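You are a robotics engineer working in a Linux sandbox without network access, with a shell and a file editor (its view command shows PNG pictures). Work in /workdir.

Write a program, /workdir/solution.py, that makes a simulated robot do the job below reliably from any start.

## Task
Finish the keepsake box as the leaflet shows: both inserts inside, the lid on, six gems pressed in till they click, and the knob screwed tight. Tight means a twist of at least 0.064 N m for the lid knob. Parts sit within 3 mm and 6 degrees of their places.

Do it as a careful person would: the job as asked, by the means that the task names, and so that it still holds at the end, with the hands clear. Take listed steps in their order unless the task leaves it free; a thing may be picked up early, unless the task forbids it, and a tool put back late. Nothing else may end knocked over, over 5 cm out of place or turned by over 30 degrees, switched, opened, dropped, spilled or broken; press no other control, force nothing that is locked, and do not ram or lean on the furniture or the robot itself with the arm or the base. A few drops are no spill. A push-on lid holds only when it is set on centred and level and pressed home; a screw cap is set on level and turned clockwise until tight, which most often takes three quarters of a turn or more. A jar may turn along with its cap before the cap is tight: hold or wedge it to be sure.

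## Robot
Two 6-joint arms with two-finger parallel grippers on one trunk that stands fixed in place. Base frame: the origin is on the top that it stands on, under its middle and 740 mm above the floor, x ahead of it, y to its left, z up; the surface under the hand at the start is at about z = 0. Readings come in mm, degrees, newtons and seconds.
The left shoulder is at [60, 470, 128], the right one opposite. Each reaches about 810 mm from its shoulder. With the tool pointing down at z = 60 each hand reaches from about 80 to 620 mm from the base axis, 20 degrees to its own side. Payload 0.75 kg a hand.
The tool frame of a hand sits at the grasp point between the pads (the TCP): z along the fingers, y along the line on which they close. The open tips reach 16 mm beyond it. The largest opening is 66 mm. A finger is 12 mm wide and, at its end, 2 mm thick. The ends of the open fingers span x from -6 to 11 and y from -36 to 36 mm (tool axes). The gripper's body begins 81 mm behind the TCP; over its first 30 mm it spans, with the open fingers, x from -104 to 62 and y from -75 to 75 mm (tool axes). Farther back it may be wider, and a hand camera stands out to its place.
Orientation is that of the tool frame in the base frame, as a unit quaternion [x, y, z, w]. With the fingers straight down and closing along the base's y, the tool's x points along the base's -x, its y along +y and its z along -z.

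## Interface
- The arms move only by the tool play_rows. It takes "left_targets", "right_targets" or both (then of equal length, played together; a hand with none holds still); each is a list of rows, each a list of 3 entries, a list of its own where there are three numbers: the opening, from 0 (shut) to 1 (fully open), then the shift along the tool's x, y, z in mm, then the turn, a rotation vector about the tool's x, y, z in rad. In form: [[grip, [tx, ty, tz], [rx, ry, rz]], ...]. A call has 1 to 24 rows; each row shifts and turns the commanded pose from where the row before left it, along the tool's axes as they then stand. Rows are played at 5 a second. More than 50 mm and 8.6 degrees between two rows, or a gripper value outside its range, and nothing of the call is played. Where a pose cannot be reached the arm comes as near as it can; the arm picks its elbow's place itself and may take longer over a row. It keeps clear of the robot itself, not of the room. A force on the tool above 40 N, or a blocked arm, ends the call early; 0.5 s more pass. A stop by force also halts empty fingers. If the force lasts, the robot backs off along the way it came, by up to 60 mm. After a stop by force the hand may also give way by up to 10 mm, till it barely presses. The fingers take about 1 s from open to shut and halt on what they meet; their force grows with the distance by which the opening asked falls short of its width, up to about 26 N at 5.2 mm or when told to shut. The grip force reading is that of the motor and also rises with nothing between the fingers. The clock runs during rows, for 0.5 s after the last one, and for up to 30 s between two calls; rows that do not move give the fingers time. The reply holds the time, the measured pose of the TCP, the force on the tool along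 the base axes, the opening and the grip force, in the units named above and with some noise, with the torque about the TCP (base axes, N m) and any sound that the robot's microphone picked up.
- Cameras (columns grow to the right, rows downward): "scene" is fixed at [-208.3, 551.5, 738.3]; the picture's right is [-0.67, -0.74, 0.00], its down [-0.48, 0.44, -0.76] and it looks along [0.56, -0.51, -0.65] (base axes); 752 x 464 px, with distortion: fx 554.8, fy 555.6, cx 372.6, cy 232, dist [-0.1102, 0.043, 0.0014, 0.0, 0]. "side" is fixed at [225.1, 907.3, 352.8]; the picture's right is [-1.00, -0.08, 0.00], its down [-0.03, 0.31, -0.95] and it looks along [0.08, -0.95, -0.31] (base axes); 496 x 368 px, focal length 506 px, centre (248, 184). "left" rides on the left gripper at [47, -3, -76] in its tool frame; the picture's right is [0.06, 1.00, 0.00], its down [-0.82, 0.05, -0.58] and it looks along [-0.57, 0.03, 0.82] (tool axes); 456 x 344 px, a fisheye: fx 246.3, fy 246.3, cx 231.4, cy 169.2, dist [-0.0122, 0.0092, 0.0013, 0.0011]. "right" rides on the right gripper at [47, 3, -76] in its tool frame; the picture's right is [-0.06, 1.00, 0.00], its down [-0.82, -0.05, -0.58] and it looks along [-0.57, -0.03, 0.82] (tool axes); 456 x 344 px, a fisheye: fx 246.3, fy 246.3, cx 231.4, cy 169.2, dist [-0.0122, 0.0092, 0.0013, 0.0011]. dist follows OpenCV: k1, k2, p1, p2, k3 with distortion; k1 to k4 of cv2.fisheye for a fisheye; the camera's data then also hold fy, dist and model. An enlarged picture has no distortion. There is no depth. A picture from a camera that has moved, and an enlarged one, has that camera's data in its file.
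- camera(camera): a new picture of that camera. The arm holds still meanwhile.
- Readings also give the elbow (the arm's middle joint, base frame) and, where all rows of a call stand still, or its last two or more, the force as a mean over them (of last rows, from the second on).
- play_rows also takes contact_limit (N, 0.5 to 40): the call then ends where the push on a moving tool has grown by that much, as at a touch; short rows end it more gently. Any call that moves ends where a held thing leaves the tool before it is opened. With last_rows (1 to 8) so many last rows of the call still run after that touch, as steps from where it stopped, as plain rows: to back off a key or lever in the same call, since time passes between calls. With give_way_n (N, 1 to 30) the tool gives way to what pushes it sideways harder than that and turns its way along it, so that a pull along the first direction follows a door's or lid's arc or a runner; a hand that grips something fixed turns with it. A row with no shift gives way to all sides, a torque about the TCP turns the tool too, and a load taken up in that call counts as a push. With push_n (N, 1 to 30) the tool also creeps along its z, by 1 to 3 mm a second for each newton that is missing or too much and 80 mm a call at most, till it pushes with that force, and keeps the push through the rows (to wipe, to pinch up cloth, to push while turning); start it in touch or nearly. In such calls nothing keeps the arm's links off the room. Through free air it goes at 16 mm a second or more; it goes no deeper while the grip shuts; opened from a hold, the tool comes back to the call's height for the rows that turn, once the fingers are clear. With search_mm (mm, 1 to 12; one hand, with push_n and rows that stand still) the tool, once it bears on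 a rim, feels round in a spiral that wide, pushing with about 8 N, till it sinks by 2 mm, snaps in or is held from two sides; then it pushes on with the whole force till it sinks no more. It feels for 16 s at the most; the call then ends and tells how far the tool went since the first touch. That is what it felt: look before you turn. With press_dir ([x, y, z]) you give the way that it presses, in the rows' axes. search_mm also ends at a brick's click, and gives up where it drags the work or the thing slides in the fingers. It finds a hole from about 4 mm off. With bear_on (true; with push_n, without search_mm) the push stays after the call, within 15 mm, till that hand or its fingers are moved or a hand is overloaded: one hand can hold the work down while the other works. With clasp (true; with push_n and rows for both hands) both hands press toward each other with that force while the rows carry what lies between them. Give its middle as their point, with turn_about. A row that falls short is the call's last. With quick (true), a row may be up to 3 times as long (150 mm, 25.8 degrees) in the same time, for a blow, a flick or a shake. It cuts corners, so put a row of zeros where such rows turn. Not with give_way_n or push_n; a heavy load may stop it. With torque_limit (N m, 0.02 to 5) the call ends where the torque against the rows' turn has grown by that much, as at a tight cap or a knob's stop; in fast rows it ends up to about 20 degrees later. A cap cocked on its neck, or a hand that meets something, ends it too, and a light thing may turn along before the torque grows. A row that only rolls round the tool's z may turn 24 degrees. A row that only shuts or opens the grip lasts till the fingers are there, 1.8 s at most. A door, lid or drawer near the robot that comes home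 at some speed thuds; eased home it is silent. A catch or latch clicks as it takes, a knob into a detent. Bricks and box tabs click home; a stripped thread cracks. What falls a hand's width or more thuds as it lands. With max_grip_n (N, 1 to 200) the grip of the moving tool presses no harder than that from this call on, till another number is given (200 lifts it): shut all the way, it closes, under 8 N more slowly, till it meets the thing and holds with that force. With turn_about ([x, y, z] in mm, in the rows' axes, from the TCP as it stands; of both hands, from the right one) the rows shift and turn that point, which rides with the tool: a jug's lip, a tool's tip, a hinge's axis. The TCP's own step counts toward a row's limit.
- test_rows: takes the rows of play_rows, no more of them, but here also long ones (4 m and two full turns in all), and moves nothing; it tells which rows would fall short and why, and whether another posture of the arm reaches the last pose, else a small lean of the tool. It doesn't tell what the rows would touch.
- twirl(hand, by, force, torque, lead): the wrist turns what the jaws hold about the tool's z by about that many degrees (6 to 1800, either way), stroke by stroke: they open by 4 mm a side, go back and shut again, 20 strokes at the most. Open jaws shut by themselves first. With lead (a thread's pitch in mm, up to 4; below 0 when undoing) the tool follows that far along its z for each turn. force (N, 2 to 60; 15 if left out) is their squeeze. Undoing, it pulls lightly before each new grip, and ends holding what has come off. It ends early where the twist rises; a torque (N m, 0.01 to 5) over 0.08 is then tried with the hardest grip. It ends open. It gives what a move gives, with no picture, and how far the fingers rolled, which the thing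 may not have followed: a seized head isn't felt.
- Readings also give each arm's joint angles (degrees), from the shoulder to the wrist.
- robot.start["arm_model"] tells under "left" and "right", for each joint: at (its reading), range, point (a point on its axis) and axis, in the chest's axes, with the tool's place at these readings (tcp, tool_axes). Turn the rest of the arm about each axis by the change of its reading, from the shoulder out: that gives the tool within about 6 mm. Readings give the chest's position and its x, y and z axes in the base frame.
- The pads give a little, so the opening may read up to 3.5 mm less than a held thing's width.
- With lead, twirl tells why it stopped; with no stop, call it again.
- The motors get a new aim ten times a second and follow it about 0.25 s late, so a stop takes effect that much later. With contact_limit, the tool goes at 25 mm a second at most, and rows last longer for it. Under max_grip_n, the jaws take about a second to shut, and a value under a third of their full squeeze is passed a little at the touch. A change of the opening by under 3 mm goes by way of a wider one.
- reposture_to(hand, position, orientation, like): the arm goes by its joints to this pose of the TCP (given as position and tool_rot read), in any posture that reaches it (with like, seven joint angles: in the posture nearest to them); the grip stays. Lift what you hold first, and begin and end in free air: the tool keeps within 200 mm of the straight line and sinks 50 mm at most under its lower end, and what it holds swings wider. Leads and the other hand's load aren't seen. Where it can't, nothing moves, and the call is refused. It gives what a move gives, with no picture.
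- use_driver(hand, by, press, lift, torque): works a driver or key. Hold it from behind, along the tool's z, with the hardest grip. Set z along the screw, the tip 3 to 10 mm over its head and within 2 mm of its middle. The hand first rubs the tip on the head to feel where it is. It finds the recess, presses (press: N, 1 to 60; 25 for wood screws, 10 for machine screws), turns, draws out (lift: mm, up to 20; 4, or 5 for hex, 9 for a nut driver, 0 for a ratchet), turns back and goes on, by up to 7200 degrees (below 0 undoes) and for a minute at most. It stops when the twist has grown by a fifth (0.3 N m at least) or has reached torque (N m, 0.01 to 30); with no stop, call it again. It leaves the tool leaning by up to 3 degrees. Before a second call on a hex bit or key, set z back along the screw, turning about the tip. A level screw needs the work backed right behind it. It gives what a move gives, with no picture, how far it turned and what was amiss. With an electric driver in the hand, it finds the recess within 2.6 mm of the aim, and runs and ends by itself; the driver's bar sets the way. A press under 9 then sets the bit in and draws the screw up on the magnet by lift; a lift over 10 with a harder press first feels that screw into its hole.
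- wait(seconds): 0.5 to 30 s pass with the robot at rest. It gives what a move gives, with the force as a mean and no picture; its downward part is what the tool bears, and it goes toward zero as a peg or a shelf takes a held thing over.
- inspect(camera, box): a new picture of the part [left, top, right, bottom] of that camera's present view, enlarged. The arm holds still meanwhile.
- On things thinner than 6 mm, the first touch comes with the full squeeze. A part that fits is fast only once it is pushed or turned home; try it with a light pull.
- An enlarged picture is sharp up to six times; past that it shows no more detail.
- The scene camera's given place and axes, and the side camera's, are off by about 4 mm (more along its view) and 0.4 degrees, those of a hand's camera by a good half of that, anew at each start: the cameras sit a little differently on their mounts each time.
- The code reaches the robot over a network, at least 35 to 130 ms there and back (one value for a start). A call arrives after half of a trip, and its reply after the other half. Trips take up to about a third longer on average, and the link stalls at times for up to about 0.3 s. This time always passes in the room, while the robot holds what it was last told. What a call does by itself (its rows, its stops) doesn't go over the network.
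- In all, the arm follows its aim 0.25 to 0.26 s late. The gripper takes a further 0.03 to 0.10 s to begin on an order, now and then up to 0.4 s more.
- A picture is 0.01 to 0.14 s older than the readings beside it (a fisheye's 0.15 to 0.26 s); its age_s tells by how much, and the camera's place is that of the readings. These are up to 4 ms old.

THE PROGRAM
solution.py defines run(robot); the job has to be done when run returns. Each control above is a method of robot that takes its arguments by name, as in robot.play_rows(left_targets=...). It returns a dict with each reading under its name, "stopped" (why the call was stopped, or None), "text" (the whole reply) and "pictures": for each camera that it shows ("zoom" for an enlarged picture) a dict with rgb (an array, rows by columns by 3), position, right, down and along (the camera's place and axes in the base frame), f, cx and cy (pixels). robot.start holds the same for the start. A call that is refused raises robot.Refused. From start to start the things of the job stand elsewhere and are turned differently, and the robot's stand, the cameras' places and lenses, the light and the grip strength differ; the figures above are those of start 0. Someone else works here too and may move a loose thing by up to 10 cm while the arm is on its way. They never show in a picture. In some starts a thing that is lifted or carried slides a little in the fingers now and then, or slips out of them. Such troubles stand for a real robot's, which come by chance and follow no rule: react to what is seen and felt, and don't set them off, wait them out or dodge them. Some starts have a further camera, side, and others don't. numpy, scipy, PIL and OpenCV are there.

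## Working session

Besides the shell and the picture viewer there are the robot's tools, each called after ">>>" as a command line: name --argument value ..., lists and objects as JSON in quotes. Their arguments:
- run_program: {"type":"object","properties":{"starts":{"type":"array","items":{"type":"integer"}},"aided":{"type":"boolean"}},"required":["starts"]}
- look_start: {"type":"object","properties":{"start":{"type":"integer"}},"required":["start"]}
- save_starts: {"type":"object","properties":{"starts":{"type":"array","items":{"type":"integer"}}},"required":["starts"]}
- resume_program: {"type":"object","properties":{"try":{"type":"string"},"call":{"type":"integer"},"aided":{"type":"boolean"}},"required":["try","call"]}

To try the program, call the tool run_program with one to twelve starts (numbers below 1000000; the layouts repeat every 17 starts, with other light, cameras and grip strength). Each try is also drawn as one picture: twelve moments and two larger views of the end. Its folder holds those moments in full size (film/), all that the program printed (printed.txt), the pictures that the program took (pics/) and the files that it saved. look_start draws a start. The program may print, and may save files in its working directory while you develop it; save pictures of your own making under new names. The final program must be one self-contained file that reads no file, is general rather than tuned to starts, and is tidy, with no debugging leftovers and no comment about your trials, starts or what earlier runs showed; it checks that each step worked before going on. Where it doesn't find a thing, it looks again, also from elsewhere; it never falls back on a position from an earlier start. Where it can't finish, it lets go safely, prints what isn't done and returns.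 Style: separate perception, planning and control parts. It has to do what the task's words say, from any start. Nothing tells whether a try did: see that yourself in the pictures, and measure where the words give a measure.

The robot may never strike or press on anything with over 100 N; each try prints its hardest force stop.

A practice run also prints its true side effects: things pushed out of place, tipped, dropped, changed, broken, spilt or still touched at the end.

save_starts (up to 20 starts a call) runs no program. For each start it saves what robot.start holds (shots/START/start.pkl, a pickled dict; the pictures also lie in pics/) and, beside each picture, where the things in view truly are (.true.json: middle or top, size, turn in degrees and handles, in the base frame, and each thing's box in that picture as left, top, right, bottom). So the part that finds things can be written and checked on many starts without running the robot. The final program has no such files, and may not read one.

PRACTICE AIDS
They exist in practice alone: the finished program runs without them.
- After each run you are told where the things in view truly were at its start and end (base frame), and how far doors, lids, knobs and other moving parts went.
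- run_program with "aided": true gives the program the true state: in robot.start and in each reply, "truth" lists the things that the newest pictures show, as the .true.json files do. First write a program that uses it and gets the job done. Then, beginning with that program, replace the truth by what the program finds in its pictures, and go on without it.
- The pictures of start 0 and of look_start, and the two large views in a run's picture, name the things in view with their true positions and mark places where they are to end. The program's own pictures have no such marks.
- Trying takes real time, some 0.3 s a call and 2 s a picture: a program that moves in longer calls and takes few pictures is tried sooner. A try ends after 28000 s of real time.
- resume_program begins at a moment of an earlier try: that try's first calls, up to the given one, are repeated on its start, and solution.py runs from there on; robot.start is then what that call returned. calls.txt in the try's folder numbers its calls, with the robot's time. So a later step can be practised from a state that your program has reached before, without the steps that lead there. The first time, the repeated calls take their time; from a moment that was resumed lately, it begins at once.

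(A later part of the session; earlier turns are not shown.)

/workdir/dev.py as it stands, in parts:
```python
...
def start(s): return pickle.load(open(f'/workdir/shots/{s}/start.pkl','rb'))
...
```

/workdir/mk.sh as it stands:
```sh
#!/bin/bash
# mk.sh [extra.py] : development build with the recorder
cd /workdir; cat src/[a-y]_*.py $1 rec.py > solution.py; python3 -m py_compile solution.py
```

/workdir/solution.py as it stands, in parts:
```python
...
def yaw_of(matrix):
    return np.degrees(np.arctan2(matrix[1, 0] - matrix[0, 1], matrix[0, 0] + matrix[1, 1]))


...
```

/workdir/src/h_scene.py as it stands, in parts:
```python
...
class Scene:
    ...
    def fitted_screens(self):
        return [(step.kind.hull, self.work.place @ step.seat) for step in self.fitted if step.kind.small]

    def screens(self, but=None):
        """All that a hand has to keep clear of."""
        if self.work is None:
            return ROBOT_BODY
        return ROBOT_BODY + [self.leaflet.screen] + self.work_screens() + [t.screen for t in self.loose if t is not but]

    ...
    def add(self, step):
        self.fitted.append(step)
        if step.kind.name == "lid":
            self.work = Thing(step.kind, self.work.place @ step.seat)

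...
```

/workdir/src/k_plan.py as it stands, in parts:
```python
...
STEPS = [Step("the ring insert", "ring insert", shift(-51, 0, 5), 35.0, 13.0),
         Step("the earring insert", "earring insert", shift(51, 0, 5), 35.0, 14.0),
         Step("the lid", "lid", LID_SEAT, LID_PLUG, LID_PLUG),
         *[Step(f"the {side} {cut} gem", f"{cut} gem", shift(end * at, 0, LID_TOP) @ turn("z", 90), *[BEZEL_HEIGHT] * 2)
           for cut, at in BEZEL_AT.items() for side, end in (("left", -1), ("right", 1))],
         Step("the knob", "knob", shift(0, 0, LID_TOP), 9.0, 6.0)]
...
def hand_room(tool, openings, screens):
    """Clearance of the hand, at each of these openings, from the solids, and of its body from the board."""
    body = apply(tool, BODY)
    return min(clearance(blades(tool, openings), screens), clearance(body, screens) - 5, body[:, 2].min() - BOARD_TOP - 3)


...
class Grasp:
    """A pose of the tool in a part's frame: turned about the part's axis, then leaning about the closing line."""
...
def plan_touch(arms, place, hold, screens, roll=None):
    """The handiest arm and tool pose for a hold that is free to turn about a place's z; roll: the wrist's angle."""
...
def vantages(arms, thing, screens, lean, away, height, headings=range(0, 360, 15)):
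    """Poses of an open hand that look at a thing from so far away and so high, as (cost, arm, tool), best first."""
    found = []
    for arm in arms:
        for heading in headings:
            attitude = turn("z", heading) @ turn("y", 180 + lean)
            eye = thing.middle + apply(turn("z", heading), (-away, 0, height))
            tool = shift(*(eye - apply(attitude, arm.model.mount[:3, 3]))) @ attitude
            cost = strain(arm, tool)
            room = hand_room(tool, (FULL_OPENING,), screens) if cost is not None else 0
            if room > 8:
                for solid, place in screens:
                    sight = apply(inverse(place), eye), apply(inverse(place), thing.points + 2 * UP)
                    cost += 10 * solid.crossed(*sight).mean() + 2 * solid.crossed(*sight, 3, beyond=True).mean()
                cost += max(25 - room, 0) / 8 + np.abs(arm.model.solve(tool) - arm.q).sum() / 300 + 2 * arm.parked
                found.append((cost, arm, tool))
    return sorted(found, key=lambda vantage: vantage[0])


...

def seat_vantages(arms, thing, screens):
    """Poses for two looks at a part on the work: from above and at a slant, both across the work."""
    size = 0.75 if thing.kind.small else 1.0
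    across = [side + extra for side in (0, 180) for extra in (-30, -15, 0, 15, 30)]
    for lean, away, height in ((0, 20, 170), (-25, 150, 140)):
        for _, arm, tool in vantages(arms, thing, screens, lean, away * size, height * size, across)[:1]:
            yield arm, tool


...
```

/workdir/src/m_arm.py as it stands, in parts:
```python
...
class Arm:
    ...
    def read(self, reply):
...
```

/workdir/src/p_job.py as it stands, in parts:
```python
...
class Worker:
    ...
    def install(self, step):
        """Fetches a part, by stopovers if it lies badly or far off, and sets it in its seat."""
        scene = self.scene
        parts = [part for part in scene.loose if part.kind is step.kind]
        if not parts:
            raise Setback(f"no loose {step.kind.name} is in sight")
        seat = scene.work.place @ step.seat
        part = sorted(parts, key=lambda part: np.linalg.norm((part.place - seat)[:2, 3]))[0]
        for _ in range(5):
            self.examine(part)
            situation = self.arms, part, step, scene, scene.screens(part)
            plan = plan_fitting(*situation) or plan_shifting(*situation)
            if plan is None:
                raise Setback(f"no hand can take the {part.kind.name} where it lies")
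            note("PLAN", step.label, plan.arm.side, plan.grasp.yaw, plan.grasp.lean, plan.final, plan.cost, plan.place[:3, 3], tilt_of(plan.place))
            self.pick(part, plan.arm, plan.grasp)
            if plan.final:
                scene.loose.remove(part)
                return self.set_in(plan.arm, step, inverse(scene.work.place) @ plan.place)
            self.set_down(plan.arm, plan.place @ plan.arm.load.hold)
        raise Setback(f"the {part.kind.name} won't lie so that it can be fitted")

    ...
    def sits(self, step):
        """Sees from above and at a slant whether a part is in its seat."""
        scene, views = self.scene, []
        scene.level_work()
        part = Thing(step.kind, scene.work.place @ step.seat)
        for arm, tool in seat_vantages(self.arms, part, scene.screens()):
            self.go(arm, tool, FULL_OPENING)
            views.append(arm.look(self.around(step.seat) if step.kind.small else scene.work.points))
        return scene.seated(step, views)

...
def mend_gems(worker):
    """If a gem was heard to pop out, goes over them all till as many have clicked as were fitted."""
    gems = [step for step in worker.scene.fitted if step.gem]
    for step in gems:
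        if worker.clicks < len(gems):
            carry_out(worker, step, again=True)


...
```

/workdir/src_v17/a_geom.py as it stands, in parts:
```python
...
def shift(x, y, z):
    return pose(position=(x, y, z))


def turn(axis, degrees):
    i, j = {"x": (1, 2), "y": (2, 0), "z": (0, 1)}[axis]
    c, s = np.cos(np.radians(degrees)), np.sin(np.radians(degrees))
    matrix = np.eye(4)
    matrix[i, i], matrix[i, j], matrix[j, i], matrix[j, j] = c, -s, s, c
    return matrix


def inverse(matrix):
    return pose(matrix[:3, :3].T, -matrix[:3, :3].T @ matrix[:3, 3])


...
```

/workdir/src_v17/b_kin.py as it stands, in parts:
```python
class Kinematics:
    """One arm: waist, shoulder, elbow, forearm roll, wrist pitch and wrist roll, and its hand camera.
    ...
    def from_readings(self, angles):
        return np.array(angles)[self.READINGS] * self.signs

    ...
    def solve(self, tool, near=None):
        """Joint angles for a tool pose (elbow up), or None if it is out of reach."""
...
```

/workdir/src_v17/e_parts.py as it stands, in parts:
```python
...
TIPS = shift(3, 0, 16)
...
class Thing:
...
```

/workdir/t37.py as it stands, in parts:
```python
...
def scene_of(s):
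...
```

```bash
cd /workdir; python3 - <<'E'
p='src/p_job.py'; s=open(p).read()
s=s.replace("                scene.loose.remove(part)\n","")
open(p,'w').write(s)
p='src/h_scene.py'; s=open(p).read()
s=s.replace('''        self.fitted.append(step)
''','''        seat = self.work.place @ step.seat
        self.fitted.append(step)
        self.loose = [thing for thing in self.loose if np.linalg.norm((thing.place - seat)[:2, 3]) > 12]
''')
s=s.replace("self.work = Thing(step.kind, self.work.place @ step.seat)","self.work = Thing(step.kind, seat)")
open(p,'w').write(s)
E
./mk.sh
cat > t40.py <<'E'
# smoke test with a fake robot (perfect arm, no pictures) for the new planners
from t37 import *
for s in range(17):
    st=start(s);sc=scene_of(s);arms=[]
    for side in('left','right'):
        m=Kinematics(st,side);arms.append(NS(model=m,side=side,q=m.from_readings(st[side+'_joint angles']),parked=False))
    sc.loose=[];out=[]
    for step in STEPS:
        part=Thing(step.kind,sc.work.place@step.seat)
        V=list(seat_vantages(arms,part,sc.screens()));o=''.join(a.side[0] for a,t in V)
        if step.gem:
            a,t=plan_touch(arms,part.place,shift(0,0,13)@turn('y',180)@inverse(TIPS),[sc.leaflet.screen]+sc.fitted_screens());o+=a.side[0].upper()
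        elif step.kind.small:
            a,t=plan_touch(arms,part.place,Grasp(step.kind,0,0,higher=2.5).hold,[sc.leaflet.screen]+sc.fitted_screens(),-160);o+=a.side[0].upper()+'%d'%a.model.solve(t)[5]
            o+=' room%d'%min(hand_room(t@turn('z',r),(30,),[sc.leaflet.screen]) for r in range(0,360,20))
        sc.add(step);out.append(o)
    print(s,out)
E
python3 t40.py
```

```text
0 ['lr', 'rl', 'll', 'llL', 'lrL', 'llL', 'rlR', 'llL', 'rlR', 'llL-154 room45']
1 ['ll', 'll', 'lr', 'llL', 'llL', 'llL', 'llL', 'llL', 'rrR', 'llL-151 room45']
2 ['ll', 'lr', 'lr', 'llL', 'llL', 'llL', 'lrL', 'llL', 'rrR', 'llL-155 room45']
3 ['lr', 'rl', 'lr', 'llL', 'llL', 'llL', 'rlR', 'llL', 'rlR', 'llL-154 room45']
4 ['lr', 'rl', 'll', 'llL', 'lrL', 'llL', 'rlR', 'llL', 'rlR', 'llL-154 room45']
5 ['lr', 'rl', 'rr', 'llL', 'rrR', 'lrL', 'rlR', 'llL', 'rrR', 'rlR-154 room45']
6 ['lr', 'rl', 'lr', 'lrL', 'llL', 'llL', 'rlR', 'llL', 'rlR', 'llL-159 room45']
7 ['ll', 'll', 'll', 'llL', 'llL', 'llL', 'llL', 'llL', 'rlR', 'llL-155 room45']
8 ['ll', 'lr', 'lr', 'llL', 'llL', 'llL', 'llL', 'llL', 'rlR', 'llL-155 room45']
9 ['lr', 'rl', 'rl', 'llL', 'rrR', 'lrL', 'rlR', 'llL', 'rrR', 'rlR-154 room45']
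10 ['ll', 'll', 'll', 'llL', 'llL', 'llL', 'llL', 'llL', 'rlL', 'llL-155 room45']
11 ['rl', 'rr', 'rl', 'rrR', 'rrR', 'rlR', 'rrR', 'lrL', 'rrR', 'rrR-157 room45']
12 ['ll', 'll', 'lr', 'llL', 'llL', 'llL', 'llL', 'llL', 'rlR', 'llL-155 room45']
13 ['ll', 'lr', 'lr', 'llL', 'llL', 'llL', 'lrL', 'llL', 'lrL', 'llL-155 room45']
14 ['lr', 'rr', 'lr', 'llL', 'llL', 'llL', 'rrR', 'llL', 'rrR', 'llL-154 room45']
15 ['ll', 'lr', 'lr', 'llL', 'llL', 'llL', 'lrL', 'llL', 'rrR', 'llL-155 room45']
16 ['ll', 'll', 'lr', 'llL', 'llL', 'llL', 'llL', 'llL', 'rlR', 'llL-155 room45']
```

```bash
cd /workdir; python3 - <<'E'
p='src/k_plan.py'; s=open(p).read()
s=s.replace("def seat_vantages(arms, thing, screens):","def seat_vantages(arms, thing, work, screens):")
s=s.replace("across = [side + extra for side in (0, 180) for extra in (-30, -15, 0, 15, 30)]","across = [yaw_of(work.place) + side + extra for side in (-90, 90) for extra in range(-45, 46, 15)]")
s=s.replace("np.abs(arm.model.solve(tool) - arm.q).sum() / 300 + 2 * arm.parked","np.abs(arm.model.solve(tool) - arm.q).sum() / 300 + 3 * arm.parked")
open(p,'w').write(s)
p='src/p_job.py'; s=open(p).read()
s=s.replace("seat_vantages(self.arms, part, scene.screens())","seat_vantages(self.arms, part, scene.work, scene.screens())")
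open(p,'w').write(s)
E
./mk.sh; python3 - <<'E'
# undefined-name check
import ast,builtins,symtable
src=open('/workdir/solution.py').read()
top=symtable.symtable(src,'s','exec');g={s.get_name() for s in top.get_symbols() if s.is_assigned() or s.is_imported() or s.is_namespace()}
def walk(t):
    for s in t.get_symbols():
        if s.is_global() and s.is_referenced() and s.get_name() not in g and not hasattr(builtins,s.get_name()): print('UNDEF',t.get_name(),s.get_name())
        if t.get_type()=='function' and s.is_local() and s.is_assigned() and not s.is_referenced() and s.get_name()!='_' and not any(s.get_name() in [x.get_name() for x in c.get_symbols() if x.is_free()] for c in t.get_children()): print('unused',t.get_name(),s.get_name())
    for c in t.get_children(): walk(c)
walk(top)
E
```

```text
unused __init__ end
unused search layers
unused guesses roll
unused hand_points half
unused hand_points inner
unused hand_points outer
unused takes cost
unused survey_poses mirror
unused survey_poses out
unused survey_poses twist
```

>>> run_program --starts '[51,52,54,55,57,58,59,60,62,64,65,67]' --aided true

```text
start 51: the program ran to its end; ended at 559 s after 246 calls; force stops 0; side effects: none; picture: runs/018_start51/film.png
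truly, at the start (base frame, mm): ring insert middle [264.0, 269.0, 20.0], turned -128.0 degrees; earring insert middle [213.0, -136.0, 19.0], turned 92.0 degrees; keepsake box lid middle [393.0, 331.0, 20.0], turned 109.0 degrees; oval gem middle [527.0, -203.0, 6.0], turned -135.0 degrees; oval gem middle [295.0, -22.0, 14.0], turned 38.0 degrees; square gem middle [210.0, -290.0, 14.0], turned -93.0 degrees; square gem middle [474.0, -224.0, 14.0], turned -24.0 degrees; round gem middle [229.0, 3.0, 14.0], turned -153.0 degrees; round gem middle [330.0, -104.0, 14.0], turned -132.0 degrees; lid knob middle [334.0, -392.0, 14.0], turned -29.0 degrees; keepsake box middle [370.0, 37.0, 28.0], turned -90.0 degrees; yellow oval gem middle [320.0, -173.0, 14.0], turned -70.0 degrees; keepsake box project board middle [350.0, 37.0, 4.0], turned -90.0 degrees; red square gem middle [265.0, -228.0, 14.0], turned -70.0 degrees; keepsake box leaflet middle [600.0, 37.0, 133.0], turned -90.0 degrees
truly, at the end (base frame, mm): ring insert middle [371.0, 88.0, 26.0], turned -90.0 degrees; earring insert middle [370.0, -13.0, 25.0], turned 90.0 degrees; keepsake box lid middle [369.0, 37.0, 54.0], turned 90.0 degrees; oval gem middle [527.0, -203.0, 6.0], turned -135.0 degrees; oval gem middle [295.0, -22.0, 14.0], turned 38.0 degrees; square gem middle [210.0, -290.0, 14.0], turned -93.0 degrees; square gem middle [474.0, -224.0, 14.0], turned -24.0 degrees; round gem middle [229.0, 3.0, 14.0], turned -153.0 degrees; round gem middle [330.0, -104.0, 14.0], turned -132.0 degrees; lid knob middle [334.0, -392.0, 14.0], turned -29.0 degrees; red square gem middle [265.0, -228.0, 14.0], turned -70.0 degrees; pink t-shirt middle [326.0, 577.0, 32.0], its own corners (two of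 the hem, then the upper outer ends) [[240.0, 562.0, 2.0], [318.0, 581.0, 1.0], [374.0, 478.0, 1.0], [269.0, 650.0, 1.0]], the middle of its top edge [415.0, 549.0, 2.0], 20% lying open; yellow oval gem middle [320.0, -173.0, 14.0], turned -70.0 degrees; keepsake box middle [369.0, 37.0, 28.0], turned -90.0 degrees; keepsake box project board middle [350.0, 37.0, 4.0], turned -90.0 degrees
Fitting the ring insert: the ring insert isn't in its seat.
Fitting the lid: the box isn't where it was.
Fitting the lid: the box isn't in sight.
Fitting the lid: the box isn't in sight.
Fitting the lid: the box isn't in sight.
Fitting the lid: the box isn't in sight.
Not done: the lid, the left oval gem, the right oval gem, the left square gem, the right square gem, the left round gem, the right round gem, the knob.

start 52: the program ran to its end; ended at 532 s after 231 calls; force stops 0; side effects: none; picture: runs/018_start52/film.png
truly, at the start (base frame, mm): ring insert middle [278.0, 351.0, 20.0], turned 105.0 degrees; earring insert middle [167.0, -109.0, 16.0], turned 33.0 degrees; keepsake box lid middle [499.0, 360.0, 20.0], turned -1.0 degrees; oval gem middle [435.0, 14.0, 14.0], turned -30.0 degrees; oval gem middle [465.0, -88.0, 14.0], turned -12.0 degrees; square gem middle [294.0, -3.0, 14.0], turned 54.0 degrees; square gem middle [348.0, -74.0, 14.0], turned 145.0 degrees; round gem middle [239.0, 81.0, 14.0], turned 105.0 degrees; round gem middle [484.0, -263.0, 14.0], turned 2.0 degrees; lid knob middle [227.0, -10.0, 22.0], turned -21.0 degrees; yellow oval gem middle [320.0, -123.0, 14.0], turned -70.0 degrees; red square gem middle [265.0, -178.0, 14.0], turned -70.0 degrees; keepsake box middle [370.0, 87.0, 28.0], turned -90.0 degrees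; keepsake box project board middle [350.0, 87.0, 4.0], turned -90.0 degrees; keepsake box leaflet middle [600.0, 87.0, 133.0], turned -90.0 degrees; pink t-shirt middle [326.0, 626.0, 32.0], its own corners (two of the hem, then the upper outer ends) [[241.0, 612.0, 2.0], [318.0, 630.0, 1.0], [374.0, 528.0, 1.0], [269.0, 700.0, 1.0]], the middle of its top edge [416.0, 599.0, 2.0], 20% lying open
truly, at the end (base frame, mm): ring insert middle [372.0, 136.0, 26.0], turned 89.0 degrees; earring insert middle [372.0, 33.0, 25.0], turned -91.0 degrees; keepsake box lid middle [372.0, 84.0, 54.0], turned -91.0 degrees; oval gem middle [435.0, 14.0, 14.0], turned -30.0 degrees; oval gem middle [465.0, -88.0, 14.0], turned -12.0 degrees; square gem middle [294.0, -3.0, 14.0], turned 54.0 degrees; square gem middle [348.0, -74.0, 14.0], turned 145.0 degrees; round gem middle [239.0, 81.0, 14.0], turned 105.0 degrees; round gem middle [484.0, -263.0, 14.0], turned 2.0 degrees; lid knob middle [227.0, -10.0, 22.0], turned -21.0 degrees; red square gem middle [265.0, -178.0, 14.0], turned -70.0 degrees; pink t-shirt middle [326.0, 626.0, 32.0], its own corners (two of the hem, then the upper outer ends) [[241.0, 612.0, 2.0], [318.0, 630.0, 1.0], [374.0, 528.0, 1.0], [269.0, 700.0, 1.0]], the middle of its top edge [416.0, 599.0, 2.0], 20% lying open; yellow oval gem middle [320.0, -123.0, 14.0], turned -70.0 degrees; keepsake box project board middle [350.0, 87.0, 4.0], turned -90.0 degrees; keepsake box middle [372.0, 84.0, 28.0], turned -91.0 degrees
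Fitting the lid: the box isn't where it was.
Fitting the lid: the box isn't in sight.
Fitting the lid: the box isn't in sight.
Fitting the lid: the box isn't in sight.
Fitting the lid: the box isn't in sight.
Not done: the lid, the left oval gem, the right oval gem, the left square gem, the right square gem, the left round gem, the right round gem, the knob.

start 54: the program ran to its end; ended at 608 s after 260 calls; force stops 0; side effects: none; picture: runs/018_start54/film.png
truly, at the start (base frame, mm): ring insert middle [218.0, 71.0, 20.0], turned 63.0 degrees; earring insert middle [264.0, -305.0, 19.0], turned 12.0 degrees; keepsake box lid middle [261.0, 245.0, 20.0], turned -23.0 degrees; oval gem middle [240.0, -166.0, 14.0], turned -29.0 degrees; oval gem middle [221.0, -71.0, 14.0], turned 149.0 degrees; square gem middle [145.0, 21.0, 6.0], turned 132.0 degrees; square gem middle [442.0, -145.0, 14.0], turned -155.0 degrees; round gem middle [115.0, -157.0, 6.0], turned -147.0 degrees; round gem middle [490.0, -276.0, 14.0], turned -92.0 degrees; lid knob middle [342.0, -220.0, 22.0], turned 117.0 degrees; keepsake box middle [370.0, 37.0, 28.0], turned -90.0 degrees; keepsake box project board middle [350.0, 37.0, 4.0], turned -90.0 degrees; yellow oval gem middle [320.0, -173.0, 14.0], turned -70.0 degrees; red square gem middle [265.0, -228.0, 14.0], turned -70.0 degrees; keepsake box leaflet middle [609.0, 1.0, 133.0], turned -90.0 degrees
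truly, at the end (base frame, mm): ring insert middle [375.0, 89.0, 26.0], turned 89.0 degrees; earring insert middle [373.0, -13.0, 25.0], turned 89.0 degrees; keepsake box lid middle [373.0, 39.0, 54.0], turned -91.0 degrees; oval gem middle [240.0, -166.0, 14.0], turned -29.0 degrees; oval gem middle [221.0, -71.0, 14.0], turned 149.0 degrees; square gem middle [145.0, 21.0, 6.0], turned 132.0 degrees; square gem middle [442.0, -145.0, 14.0], turned -155.0 degrees; round gem middle [115.0, -157.0, 6.0], turned -147.0 degrees; round gem middle [490.0, -276.0, 14.0], turned -92.0 degrees; lid knob middle [342.0, -220.0, 22.0], turned 117.0 degrees; red square gem middle [265.0, -228.0, 14.0], turned -70.0 degrees; pink t-shirt middle [326.0, 577.0, 32.0], its own corners (two of the hem, then the upper outer ends) [[240.0, 562.0, 2.0], [318.0, 581.0, 1.0], [374.0, 478.0, 1.0], [269.0, 650.0, 1.0]], the middle of its top edge [415.0, 549.0, 2.0], 20% lying open; yellow oval gem middle [320.0, -173.0, 14.0], turned -70.0 degrees; keepsake box middle [373.0, 38.0, 28.0], turned -91.0 degrees; keepsake box project board middle [350.0, 37.0, 4.0], turned -90.0 degrees
Fitting the ring insert: the ring insert isn't in its seat.
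Fitting the lid: the box isn't where it was.
Fitting the lid: the box isn't in sight.
Fitting the lid: the box isn't in sight.
Fitting the lid: the box isn't in sight.
Fitting the lid: the box isn't in sight.
Not done: the lid, the left oval gem, the right oval gem, the left square gem, the right square gem, the left round gem, the right round gem, the knob.

start 55: the program ran to its end; ended at 419 s after 178 calls; force stops 0; side effects: none; picture: runs/018_start55/film.png
truly, at the start (base frame, mm): ring insert middle [285.0, 319.0, 20.0], turned 148.0 degrees; earring insert middle [420.0, -400.0, 11.0], turned -49.0 degrees; keepsake box lid middle [269.0, 129.0, 20.0], turned 88.0 degrees; oval gem middle [292.0, 2.0, 14.0], turned 89.0 degrees; oval gem middle [227.0, -193.0, 14.0], turned 178.0 degrees; square gem middle [446.0, -67.0, 14.0], turned 139.0 degrees; square gem middle [205.0, 27.0, 14.0], turned 59.0 degrees; round gem middle [291.0, -394.0, 6.0], turned -90.0 degrees; round gem middle [259.0, -340.0, 6.0], turned 52.0 degrees; lid knob middle [219.0, -310.0, 22.0], turned -105.0 degrees; keepsake box middle [370.0, 37.0, 28.0], turned -90.0 degrees; keepsake box project board middle [350.0, 37.0, 4.0], turned -90.0 degrees; yellow oval gem middle [320.0, -173.0, 14.0], turned -70.0 degrees; red square gem middle [265.0, -228.0, 14.0], turned -70.0 degrees; keepsake box leaflet middle [605.0, 12.0, 133.0], turned -90.0 degrees
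truly, at the end (base frame, mm): ring insert middle [370.0, 88.0, 26.0], turned 90.0 degrees; earring insert middle [420.0, -400.0, 11.0], turned -49.0 degrees; keepsake box lid middle [269.0, 129.0, 20.0], turned 88.0 degrees; oval gem middle [292.0, 2.0, 14.0], turned 89.0 degrees; oval gem middle [227.0, -193.0, 14.0], turned 178.0 degrees; square gem middle [446.0, -67.0, 14.0], turned 139.0 degrees; square gem middle [205.0, 27.0, 14.0], turned 59.0 degrees; round gem middle [291.0, -394.0, 6.0], turned -90.0 degrees; round gem middle [259.0, -340.0, 6.0], turned 52.0 degrees; lid knob middle [219.0, -310.0, 22.0], turned -105.0 degrees; red square gem middle [265.0, -228.0, 14.0], turned -70.0 degrees; pink t-shirt middle [326.0, 576.0, 32.0], its own corners (two of the hem, then the upper outer ends) [[241.0, 562.0, 2.0], [318.0, 580.0, 1.0], [374.0, 478.0, 1.0], [269.0, 650.0, 1.0]], the middle of its top edge [416.0, 549.0, 2.0], 20% lying open; yellow oval gem middle [320.0, -173.0, 14.0], turned -70.0 degrees; keepsake box middle [370.0, 37.0, 28.0], turned -90.0 degrees; keepsake box project board middle [350.0, 37.0, 4.0], turned -90.0 degrees
Fitting the ring insert: the ring insert isn't in its seat.
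Fitting the ring insert: the ring insert isn't where it was.
Fitting the ring insert: the ring insert isn't where it was.
Fitting the ring insert: the ring insert isn't where it was.
Fitting the ring insert: the ring insert isn't where it was.
Not done: the ring insert, the earring insert, the lid, the left oval gem, the right oval gem, the left square gem, the right square gem, the left round gem, the right round gem, the knob.

start 57: the program ran to its end; ended at 493 s after 219 calls; force stops 0; side effects: none; picture: runs/018_start57/film.png
truly, at the start (base frame, mm): ring insert middle [166.0, 253.0, 20.0], turned 69.0 degrees; earring insert middle [391.0, -307.0, 19.0], turned -73.0 degrees; keepsake box lid middle [316.0, 310.0, 20.0], turned 116.0 degrees; oval gem middle [140.0, 91.0, 8.0], turned -105.0 degrees; oval gem middle [99.0, -198.0, 6.0], turned 47.0 degrees; square gem middle [244.0, -359.0, 6.0], turned -11.0 degrees; square gem middle [333.0, -208.0, 14.0], turned -147.0 degrees; round gem middle [316.0, -103.0, 14.0], turned -60.0 degrees; round gem middle [218.0, -298.0, 14.0], turned 164.0 degrees; lid knob middle [167.0, -88.0, 22.0], turned 81.0 degrees; yellow oval gem middle [270.0, -173.0, 14.0], turned -70.0 degrees; keepsake box middle [320.0, 37.0, 28.0], turned -90.0 degrees; keepsake box project board middle [300.0, 37.0, 4.0], turned -90.0 degrees; red square gem middle [215.0, -228.0, 14.0], turned -70.0 degrees; keepsake box leaflet middle [554.0, 124.0, 133.0], turned -90.0 degrees
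truly, at the end (base frame, mm): ring insert middle [319.0, 88.0, 26.0], turned 90.0 degrees; earring insert middle [319.0, -16.0, 25.0], turned -90.0 degrees; keepsake box lid middle [320.0, 36.0, 54.0], turned 90.0 degrees; oval gem middle [140.0, 91.0, 8.0], turned -105.0 degrees; oval gem middle [99.0, -198.0, 6.0], turned 47.0 degrees; square gem middle [244.0, -359.0, 6.0], turned -11.0 degrees; square gem middle [333.0, -208.0, 14.0], turned -147.0 degrees; round gem middle [316.0, -103.0, 14.0], turned -60.0 degrees; round gem middle [218.0, -298.0, 14.0], turned 164.0 degrees; lid knob middle [167.0, -88.0, 22.0], turned 81.0 degrees; pink t-shirt middle [276.0, 576.0, 32.0], its own corners (two of the hem, then the upper outer ends) [[191.0, 562.0, 2.0], [268.0, 580.0, 1.0], [324.0, 478.0, 1.0], [219.0, 650.0, 1.0]], the middle of its top edge [366.0, 549.0, 2.0], 20% lying open; red square gem middle [215.0, -228.0, 14.0], turned -70.0 degrees; yellow oval gem middle [270.0, -173.0, 14.0], turned -70.0 degrees; keepsake box middle [320.0, 36.0, 28.0], turned -90.0 degrees; keepsake box project board middle [300.0, 37.0, 4.0], turned -90.0 degrees; keepsake box leaflet middle [554.0, 124.0, 133.0], turned -90.0 degrees
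Fitting the lid: the box isn't where it was.
Fitting the lid: the box isn't in sight.
Fitting the lid: the box isn't in sight.
Fitting the lid: the box isn't in sight.
Fitting the lid: the box isn't in sight.
Not done: the lid, the left oval gem, the right oval gem, the left square gem, the right square gem, the left round gem, the right round gem, the knob.

start 58: the program ran to its end; ended at 613 s after 265 calls; force stops 0; side effects: none; picture: runs/018_start58/film.png
truly, at the start (base frame, mm): ring insert middle [206.0, 394.0, 20.0], turned 38.0 degrees; earring insert middle [188.0, -282.0, 18.0], turned -139.0 degrees; keepsake box lid middle [354.0, 370.0, 20.0], turned -77.0 degrees; oval gem middle [155.0, 43.0, 14.0], turned 65.0 degrees; oval gem middle [247.0, -22.0, 14.0], turned -111.0 degrees; square gem middle [171.0, -202.0, 14.0], turned -30.0 degrees; square gem middle [197.0, 167.0, 14.0], turned 166.0 degrees; round gem middle [444.0, -251.0, 14.0], turned -178.0 degrees; round gem middle [254.0, 55.0, 14.0], turned 19.0 degrees; lid knob middle [344.0, -151.0, 22.0], turned -166.0 degrees; pink t-shirt middle [276.0, 626.0, 32.0], its own corners (two of the hem, then the upper outer ends) [[191.0, 612.0, 2.0], [268.0, 630.0, 1.0], [324.0, 528.0, 1.0], [219.0, 700.0, 1.0]], the middle of its top edge [366.0, 599.0, 2.0], 20% lying open; red square gem middle [215.0, -178.0, 14.0], turned -70.0 degrees; yellow oval gem middle [270.0, -123.0, 14.0], turned -70.0 degrees; keepsake box middle [320.0, 87.0, 28.0], turned -90.0 degrees
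truly, at the end (base frame, mm): ring insert middle [320.0, 139.0, 26.0], turned -90.0 degrees; earring insert middle [318.0, 34.0, 41.0], turned -90.0 degrees; keepsake box lid middle [355.0, 369.0, 20.0], turned -77.0 degrees; oval gem middle [155.0, 43.0, 14.0], turned 65.0 degrees; oval gem middle [247.0, -22.0, 14.0], turned -111.0 degrees; square gem middle [171.0, -202.0, 14.0], turned -30.0 degrees; square gem middle [197.0, 167.0, 14.0], turned 166.0 degrees; round gem middle [444.0, -251.0, 14.0], turned -178.0 degrees; round gem middle [254.0, 55.0, 14.0], turned 20.0 degrees; lid knob middle [344.0, -151.0, 22.0], turned -165.0 degrees; pink t-shirt middle [276.0, 626.0, 32.0], its own corners (two of the hem, then the upper outer ends) [[191.0, 612.0, 2.0], [268.0, 630.0, 1.0], [324.0, 528.0, 1.0], [219.0, 700.0, 1.0]], the middle of its top edge [366.0, 599.0, 2.0], 20% lying open; red square gem middle [215.0, -178.0, 14.0], turned -70.0 degrees; yellow oval gem middle [270.0, -123.0, 14.0], turned -70.0 degrees; keepsake box middle [320.0, 87.0, 28.0], turned -90.0 degrees; keepsake box project board middle [300.0, 87.0, 4.0], turned -90.0 degrees
Fitting the earring insert: the earring insert isn't in its seat.
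Fitting the lid: the box isn't where it was.
Fitting the lid: the box isn't where it was.
Fitting the lid: the box isn't where it was.
Fitting the lid: the box isn't where it was.
Fitting the lid: the box isn't where it was.
Not done: the lid, the left oval gem, the right oval gem, the left square gem, the right square gem, the left round gem, the right round gem, the knob.

start 59: the program ran to its end; ended at 571 s after 238 calls; force stops 0; side effects: none; picture: runs/018_start59/film.png
truly, at the start (base frame, mm): ring insert middle [403.0, 74.0, 20.0], turned -110.0 degrees; earring insert middle [152.0, -50.0, 19.0], turned -86.0 degrees; keepsake box lid middle [234.0, 360.0, 20.0], turned -88.0 degrees; oval gem middle [354.0, -190.0, 14.0], turned -77.0 degrees; oval gem middle [351.0, -62.0, 14.0], turned -154.0 degrees; square gem middle [409.0, -250.0, 14.0], turned -13.0 degrees; square gem middle [197.0, 107.0, 14.0], turned -179.0 degrees; round gem middle [208.0, -258.0, 14.0], turned 72.0 degrees; round gem middle [351.0, -299.0, 6.0], turned -11.0 degrees; lid knob middle [409.0, -81.0, 22.0], turned 69.0 degrees; yellow oval gem middle [270.0, -123.0, 14.0], turned -70.0 degrees; red square gem middle [215.0, -178.0, 14.0], turned -70.0 degrees; keepsake box middle [320.0, 87.0, 28.0], turned -90.0 degrees; keepsake box project board middle [300.0, 87.0, 4.0], turned -90.0 degrees; keepsake box leaflet middle [553.0, 87.0, 133.0], turned -89.0 degrees
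truly, at the end (base frame, mm): ring insert middle [321.0, 143.0, 26.0], turned -90.0 degrees; earring insert middle [321.0, 41.0, 25.0], turned 90.0 degrees; keepsake box lid middle [320.0, 92.0, 54.0], turned -90.0 degrees; oval gem middle [354.0, -190.0, 14.0], turned -77.0 degrees; oval gem middle [351.0, -62.0, 14.0], turned -154.0 degrees; square gem middle [409.0, -250.0, 14.0], turned -13.0 degrees; square gem middle [197.0, 107.0, 14.0], turned -179.0 degrees; round gem middle [208.0, -258.0, 14.0], turned 72.0 degrees; round gem middle [351.0, -299.0, 6.0], turned -11.0 degrees; lid knob middle [409.0, -81.0, 22.0], turned 69.0 degrees; pink t-shirt middle [276.0, 626.0, 32.0], its own corners (two of the hem, then the upper outer ends) [[191.0, 612.0, 2.0], [268.0, 630.0, 1.0], [324.0, 528.0, 1.0], [219.0, 700.0, 1.0]], the middle of its top edge [366.0, 599.0, 2.0], 20% lying open; red square gem middle [215.0, -178.0, 14.0], turned -70.0 degrees; yellow oval gem middle [270.0, -123.0, 14.0], turned -70.0 degrees; keepsake box middle [320.0, 91.0, 28.0], turned -90.0 degrees; keepsake box project board middle [300.0, 87.0, 4.0], turned -90.0 degrees
Fitting the lid: the box isn't where it was.
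Fitting the lid: the box isn't where it was.
Fitting the lid: the box isn't in sight.
Fitting the lid: the box isn't in sight.
Fitting the lid: the box isn't where it was.
Not done: the lid, the left oval gem, the right oval gem, the left square gem, the right square gem, the left round gem, the right round gem, the knob.

start 60: the program ran to its end; ended at 587 s after 244 calls; force stops 0; side effects: none; picture: runs/018_start60/film.png
truly, at the start (base frame, mm): ring insert middle [289.0, 309.0, 20.0], turned 59.0 degrees; earring insert middle [447.0, -366.0, 19.0], turned 90.0 degrees; keepsake box lid middle [402.0, 254.0, 20.0], turned 87.0 degrees; oval gem middle [268.0, -379.0, 12.0], turned 15.0 degrees; oval gem middle [268.0, -149.0, 14.0], turned -122.0 degrees; square gem middle [208.0, -247.0, 14.0], turned 27.0 degrees; square gem middle [531.0, -314.0, 6.0], turned -137.0 degrees; round gem middle [447.0, -43.0, 14.0], turned 52.0 degrees; round gem middle [153.0, -212.0, 6.0], turned 106.0 degrees; lid knob middle [313.0, -104.0, 22.0], turned 88.0 degrees; yellow oval gem middle [320.0, -223.0, 14.0], turned -70.0 degrees; keepsake box middle [370.0, -13.0, 28.0], turned -90.0 degrees; red square gem middle [265.0, -278.0, 14.0], turned -70.0 degrees; keepsake box project board middle [350.0, -13.0, 4.0], turned -90.0 degrees; keepsake box leaflet middle [605.0, -14.0, 133.0], turned -89.0 degrees; pink t-shirt middle [326.0, 526.0, 32.0], its own corners (two of the hem, then the upper outer ends) [[241.0, 512.0, 2.0], [318.0, 530.0, 1.0], [374.0, 428.0, 1.0], [269.0, 600.0, 1.0]], the middle of its top edge [416.0, 499.0, 2.0], 20% lying open
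truly, at the end (base frame, mm): ring insert middle [364.0, 41.0, 26.0], turned 91.0 degrees; earring insert middle [366.0, -63.0, 25.0], turned 91.0 degrees; keepsake box lid middle [364.0, -10.0, 54.0], turned 91.0 degrees; oval gem middle [268.0, -380.0, 12.0], turned 16.0 degrees; oval gem middle [268.0, -149.0, 14.0], turned -122.0 degrees; square gem middle [208.0, -247.0, 14.0], turned 27.0 degrees; square gem middle [531.0, -314.0, 6.0], turned -137.0 degrees; round gem middle [447.0, -43.0, 14.0], turned 52.0 degrees; round gem middle [153.0, -212.0, 6.0], turned 106.0 degrees; lid knob middle [313.0, -104.0, 22.0], turned 88.0 degrees; red square gem middle [265.0, -278.0, 14.0], turned -70.0 degrees; pink t-shirt middle [326.0, 526.0, 32.0], its own corners (two of the hem, then the upper outer ends) [[241.0, 512.0, 2.0], [318.0, 530.0, 1.0], [374.0, 428.0, 1.0], [269.0, 600.0, 1.0]], the middle of its top edge [416.0, 499.0, 2.0], 20% lying open; yellow oval gem middle [320.0, -223.0, 14.0], turned -70.0 degrees
Fitting the lid: the box isn't where it was.
Fitting the lid: the box isn't in sight.
Fitting the lid: the box isn't in sight.
Fitting the lid: the box isn't in sight.
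Fitting the lid: the box isn't in sight.
Not done: the lid, the left oval gem, the right oval gem, the left square gem, the right square gem, the left round gem, the right round gem, the knob.

start 62: the program ran to its end; ended at 532 s after 231 calls; force stops 0; side effects: none; picture: runs/018_start62/film.png
truly, at the start (base frame, mm): ring insert middle [278.0, 195.0, 20.0], turned -28.0 degrees; earring insert middle [289.0, -393.0, 19.0], turned 171.0 degrees; keepsake box lid middle [475.0, 248.0, 20.0], turned 177.0 degrees; oval gem middle [526.0, -394.0, 6.0], turned 155.0 degrees; oval gem middle [411.0, -211.0, 14.0], turned -35.0 degrees; square gem middle [219.0, -218.0, 14.0], turned -106.0 degrees; square gem middle [449.0, -45.0, 14.0], turned 26.0 degrees; round gem middle [332.0, -490.0, 6.0], turned -28.0 degrees; round gem middle [455.0, -208.0, 14.0], turned -33.0 degrees; lid knob middle [172.0, -231.0, 14.0], turned -162.0 degrees; yellow oval gem middle [320.0, -273.0, 14.0], turned -70.0 degrees; keepsake box middle [370.0, -63.0, 28.0], turned -90.0 degrees; keepsake box project board middle [350.0, -63.0, 4.0], turned -90.0 degrees; red square gem middle [265.0, -328.0, 14.0], turned -70.0 degrees; keepsake box leaflet middle [608.0, -48.0, 133.0], turned -89.0 degrees; pink t-shirt middle [326.0, 476.0, 32.0], its own corners (two of the hem, then the upper outer ends) [[241.0, 462.0, 2.0], [318.0, 480.0, 1.0], [374.0, 378.0, 1.0], [269.0, 550.0, 1.0]], the middle of its top edge [416.0, 449.0, 2.0], 20% lying open
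truly, at the end (base frame, mm): ring insert middle [365.0, -7.0, 26.0], turned -86.0 degrees; earring insert middle [370.0, -111.0, 25.0], turned -86.0 degrees; keepsake box lid middle [367.0, -58.0, 54.0], turned 94.0 degrees; oval gem middle [526.0, -394.0, 6.0], turned 155.0 degrees; oval gem middle [411.0, -211.0, 14.0], turned -35.0 degrees; square gem middle [219.0, -218.0, 14.0], turned -106.0 degrees; square gem middle [449.0, -45.0, 14.0], turned 26.0 degrees; round gem middle [332.0, -490.0, 6.0], turned -28.0 degrees; round gem middle [455.0, -208.0, 14.0], turned -33.0 degrees; lid knob middle [172.0, -231.0, 14.0], turned -162.0 degrees; red square gem middle [265.0, -328.0, 14.0], turned -70.0 degrees; pink t-shirt middle [326.0, 476.0, 32.0], its own corners (two of the hem, then the upper outer ends) [[241.0, 462.0, 2.0], [318.0, 480.0, 1.0], [374.0, 378.0, 1.0], [269.0, 550.0, 1.0]], the middle of its top edge [416.0, 449.0, 2.0], 20% lying open; yellow oval gem middle [320.0, -273.0, 14.0], turned -70.0 degrees; keepsake box project board middle [350.0, -63.0, 4.0], turned -90.0 degrees; keepsake box middle [368.0, -59.0, 28.0], turned -86.0 degrees
Fitting the lid: the box isn't where it was.
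Fitting the lid: the box isn't in sight.
Fitting the lid: the box isn't in sight.
Fitting the lid: the box isn't in sight.
Fitting the lid: the box isn't in sight.
Not done: the lid, the left oval gem, the right oval gem, the left square gem, the right square gem, the left round gem, the right round gem, the knob.

start 64: the program ran to its end; ended at 686 s after 294 calls; force stops 0; side effects: none; picture: runs/018_start64/film.png
truly, at the start (base frame, mm): ring insert middle [198.0, 15.0, 20.0], turned -151.0 degrees; earring insert middle [198.0, -284.0, 18.0], turned 103.0 degrees; keepsake box lid middle [214.0, 230.0, 20.0], turned 80.0 degrees; oval gem middle [417.0, 185.0, 14.0], turned -43.0 degrees; oval gem middle [421.0, -128.0, 14.0], turned 116.0 degrees; square gem middle [369.0, -170.0, 14.0], turned 6.0 degrees; square gem middle [128.0, -184.0, 6.0], turned -21.0 degrees; round gem middle [206.0, -57.0, 14.0], turned 34.0 degrees; round gem middle [444.0, -162.0, 14.0], turned -84.0 degrees; lid knob middle [307.0, -331.0, 14.0], turned 107.0 degrees; keepsake box middle [320.0, 87.0, 28.0], turned -90.0 degrees; yellow oval gem middle [270.0, -123.0, 14.0], turned -70.0 degrees; keepsake box project board middle [300.0, 87.0, 4.0], turned -90.0 degrees; red square gem middle [215.0, -178.0, 14.0], turned -70.0 degrees; keepsake box leaflet middle [559.0, 94.0, 133.0], turned -91.0 degrees
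truly, at the end (base frame, mm): ring insert middle [316.0, 139.0, 26.0], turned -90.0 degrees; earring insert middle [316.0, 37.0, 25.0], turned -90.0 degrees; keepsake box lid middle [316.0, 89.0, 54.0], turned 90.0 degrees; oval gem middle [417.0, 185.0, 14.0], turned -43.0 degrees; oval gem middle [421.0, -128.0, 14.0], turned 116.0 degrees; square gem middle [369.0, -170.0, 14.0], turned 6.0 degrees; square gem middle [128.0, -184.0, 6.0], turned -21.0 degrees; round gem middle [206.0, -57.0, 14.0], turned 34.0 degrees; round gem middle [444.0, -162.0, 14.0], turned -84.0 degrees; lid knob middle [307.0, -331.0, 14.0], turned 107.0 degrees; pink t-shirt middle [276.0, 626.0, 32.0], its own corners (two of the hem, then the upper outer ends) [[191.0, 612.0, 2.0], [268.0, 630.0, 1.0], [324.0, 528.0, 1.0], [219.0, 700.0, 1.0]], the middle of its top edge [366.0, 599.0, 2.0], 20% lying open; red square gem middle [215.0, -178.0, 14.0], turned -70.0 degrees; yellow oval gem middle [270.0, -123.0, 14.0], turned -70.0 degrees; keepsake box middle [316.0, 89.0, 28.0], turned -90.0 degrees; keepsake box project board middle [300.0, 87.0, 4.0], turned -90.0 degrees
Fitting the ring insert: the ring insert isn't in its seat.
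Fitting the ring insert: what was taken for the ring insert is something else.
Fitting the lid: the box isn't where it was.
Fitting the lid: the box isn't in sight.
Fitting the lid: the box isn't in sight.
Fitting the lid: the box isn't in sight.
Fitting the lid: the box isn't in sight.
Not done: the lid, the left oval gem, the right oval gem, the left square gem, the right square gem, the left round gem, the right round gem, the knob.

start 65: the program ran to its end; ended at 491 s after 218 calls; force stops 0; side effects: none; picture: runs/018_start65/film.png
truly, at the start (base frame, mm): ring insert middle [246.0, 221.0, 20.0], turned -60.0 degrees; earring insert middle [286.0, 49.0, 19.0], turned 73.0 degrees; keepsake box lid middle [332.0, 353.0, 20.0], turned 176.0 degrees; oval gem middle [455.0, -72.0, 14.0], turned 64.0 degrees; oval gem middle [301.0, -261.0, 14.0], turned -79.0 degrees; square gem middle [189.0, -337.0, 6.0], turned -107.0 degrees; square gem middle [458.0, -116.0, 14.0], turned -133.0 degrees; round gem middle [174.0, -22.0, 6.0], turned 103.0 degrees; round gem middle [416.0, -382.0, 6.0], turned 117.0 degrees; lid knob middle [224.0, -217.0, 22.0], turned -86.0 degrees; yellow oval gem middle [320.0, -173.0, 14.0], turned -70.0 degrees; red square gem middle [265.0, -228.0, 14.0], turned -70.0 degrees; keepsake box middle [370.0, 37.0, 28.0], turned -90.0 degrees; keepsake box project board middle [350.0, 37.0, 4.0], turned -90.0 degrees; keepsake box leaflet middle [600.0, 37.0, 133.0], turned -90.0 degrees
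truly, at the end (base frame, mm): ring insert middle [372.0, 86.0, 26.0], turned -90.0 degrees; earring insert middle [371.0, -16.0, 25.0], turned 90.0 degrees; keepsake box lid middle [371.0, 35.0, 54.0], turned 90.0 degrees; oval gem middle [455.0, -72.0, 14.0], turned 63.0 degrees; oval gem middle [301.0, -261.0, 14.0], turned -79.0 degrees; square gem middle [189.0, -337.0, 6.0], turned -107.0 degrees; square gem middle [458.0, -116.0, 14.0], turned -133.0 degrees; round gem middle [174.0, -22.0, 6.0], turned 103.0 degrees; round gem middle [416.0, -382.0, 6.0], turned 117.0 degrees; lid knob middle [224.0, -217.0, 22.0], turned -86.0 degrees; red square gem middle [265.0, -228.0, 14.0], turned -70.0 degrees; pink t-shirt middle [326.0, 576.0, 32.0], its own corners (two of the hem, then the upper outer ends) [[241.0, 562.0, 2.0], [318.0, 580.0, 1.0], [374.0, 478.0, 1.0], [269.0, 650.0, 1.0]], the middle of its top edge [416.0, 549.0, 2.0], 20% lying open; yellow oval gem middle [320.0, -173.0, 14.0], turned -70.0 degrees; keepsake box middle [371.0, 35.0, 28.0], turned -90.0 degrees; keepsake box project board middle [350.0, 37.0, 4.0], turned -90.0 degrees
Fitting the lid: the box isn't where it was.
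Fitting the lid: the box isn't in sight.
Fitting the lid: the box isn't in sight.
Fitting the lid: the box isn't in sight.
Fitting the lid: the box isn't in sight.
Not done: the lid, the left oval gem, the right oval gem, the left square gem, the right square gem, the left round gem, the right round gem, the knob.

start 67: the program ran to its end; ended at 483 s after 219 calls; force stops 0; side effects: none; picture: runs/018_start67/film.png
truly, at the start (base frame, mm): ring insert middle [167.0, 255.0, 20.0], turned -97.0 degrees; earring insert middle [356.0, -94.0, 19.0], turned -173.0 degrees; keepsake box lid middle [233.0, 397.0, 20.0], turned -153.0 degrees; oval gem middle [265.0, 97.0, 14.0], turned 17.0 degrees; oval gem middle [457.0, -202.0, 11.0], turned -123.0 degrees; square gem middle [428.0, 1.0, 14.0], turned 113.0 degrees; square gem middle [162.0, -16.0, 14.0], turned -39.0 degrees; round gem middle [392.0, -335.0, 6.0], turned -48.0 degrees; round gem middle [367.0, -291.0, 6.0], turned 180.0 degrees; lid knob middle [488.0, -153.0, 14.0], turned 173.0 degrees; yellow oval gem middle [270.0, -123.0, 14.0], turned -70.0 degrees; red square gem middle [215.0, -178.0, 14.0], turned -70.0 degrees; keepsake box middle [320.0, 87.0, 28.0], turned -90.0 degrees; keepsake box project board middle [300.0, 87.0, 4.0], turned -90.0 degrees; keepsake box leaflet middle [552.0, 109.0, 133.0], turned -90.0 degrees
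truly, at the end (base frame, mm): ring insert middle [321.0, 138.0, 26.0], turned -90.0 degrees; earring insert middle [321.0, 37.0, 25.0], turned -90.0 degrees; keepsake box lid middle [321.0, 87.0, 54.0], turned 90.0 degrees; oval gem middle [265.0, 97.0, 14.0], turned 17.0 degrees; oval gem middle [458.0, -202.0, 11.0], turned -123.0 degrees; square gem middle [428.0, 1.0, 14.0], turned 113.0 degrees; square gem middle [162.0, -16.0, 14.0], turned -39.0 degrees; round gem middle [392.0, -335.0, 6.0], turned -48.0 degrees; round gem middle [367.0, -291.0, 6.0], turned 180.0 degrees; lid knob middle [488.0, -153.0, 14.0], turned 173.0 degrees; pink t-shirt middle [276.0, 627.0, 32.0], its own corners (two of the hem, then the upper outer ends) [[190.0, 612.0, 2.0], [267.0, 631.0, 1.0], [324.0, 528.0, 1.0], [219.0, 700.0, 1.0]], the middle of its top edge [365.0, 599.0, 2.0], 20% lying open; red square gem middle [215.0, -178.0, 14.0], turned -70.0 degrees; yellow oval gem middle [270.0, -123.0, 14.0], turned -70.0 degrees; keepsake box middle [320.0, 87.0, 28.0], turned -90.0 degrees; keepsake box project board middle [300.0, 87.0, 4.0], turned -90.0 degrees
Fitting the lid: the box isn't where it was.
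Fitting the lid: the box isn't in sight.
Fitting the lid: the box isn't in sight.
Fitting the lid: the box isn't in sight.
Fitting the lid: the box isn't in sight.
Not done: the lid, the left oval gem, the right oval gem, the left square gem, the right square gem, the left round gem, the right round gem, the knob.
```

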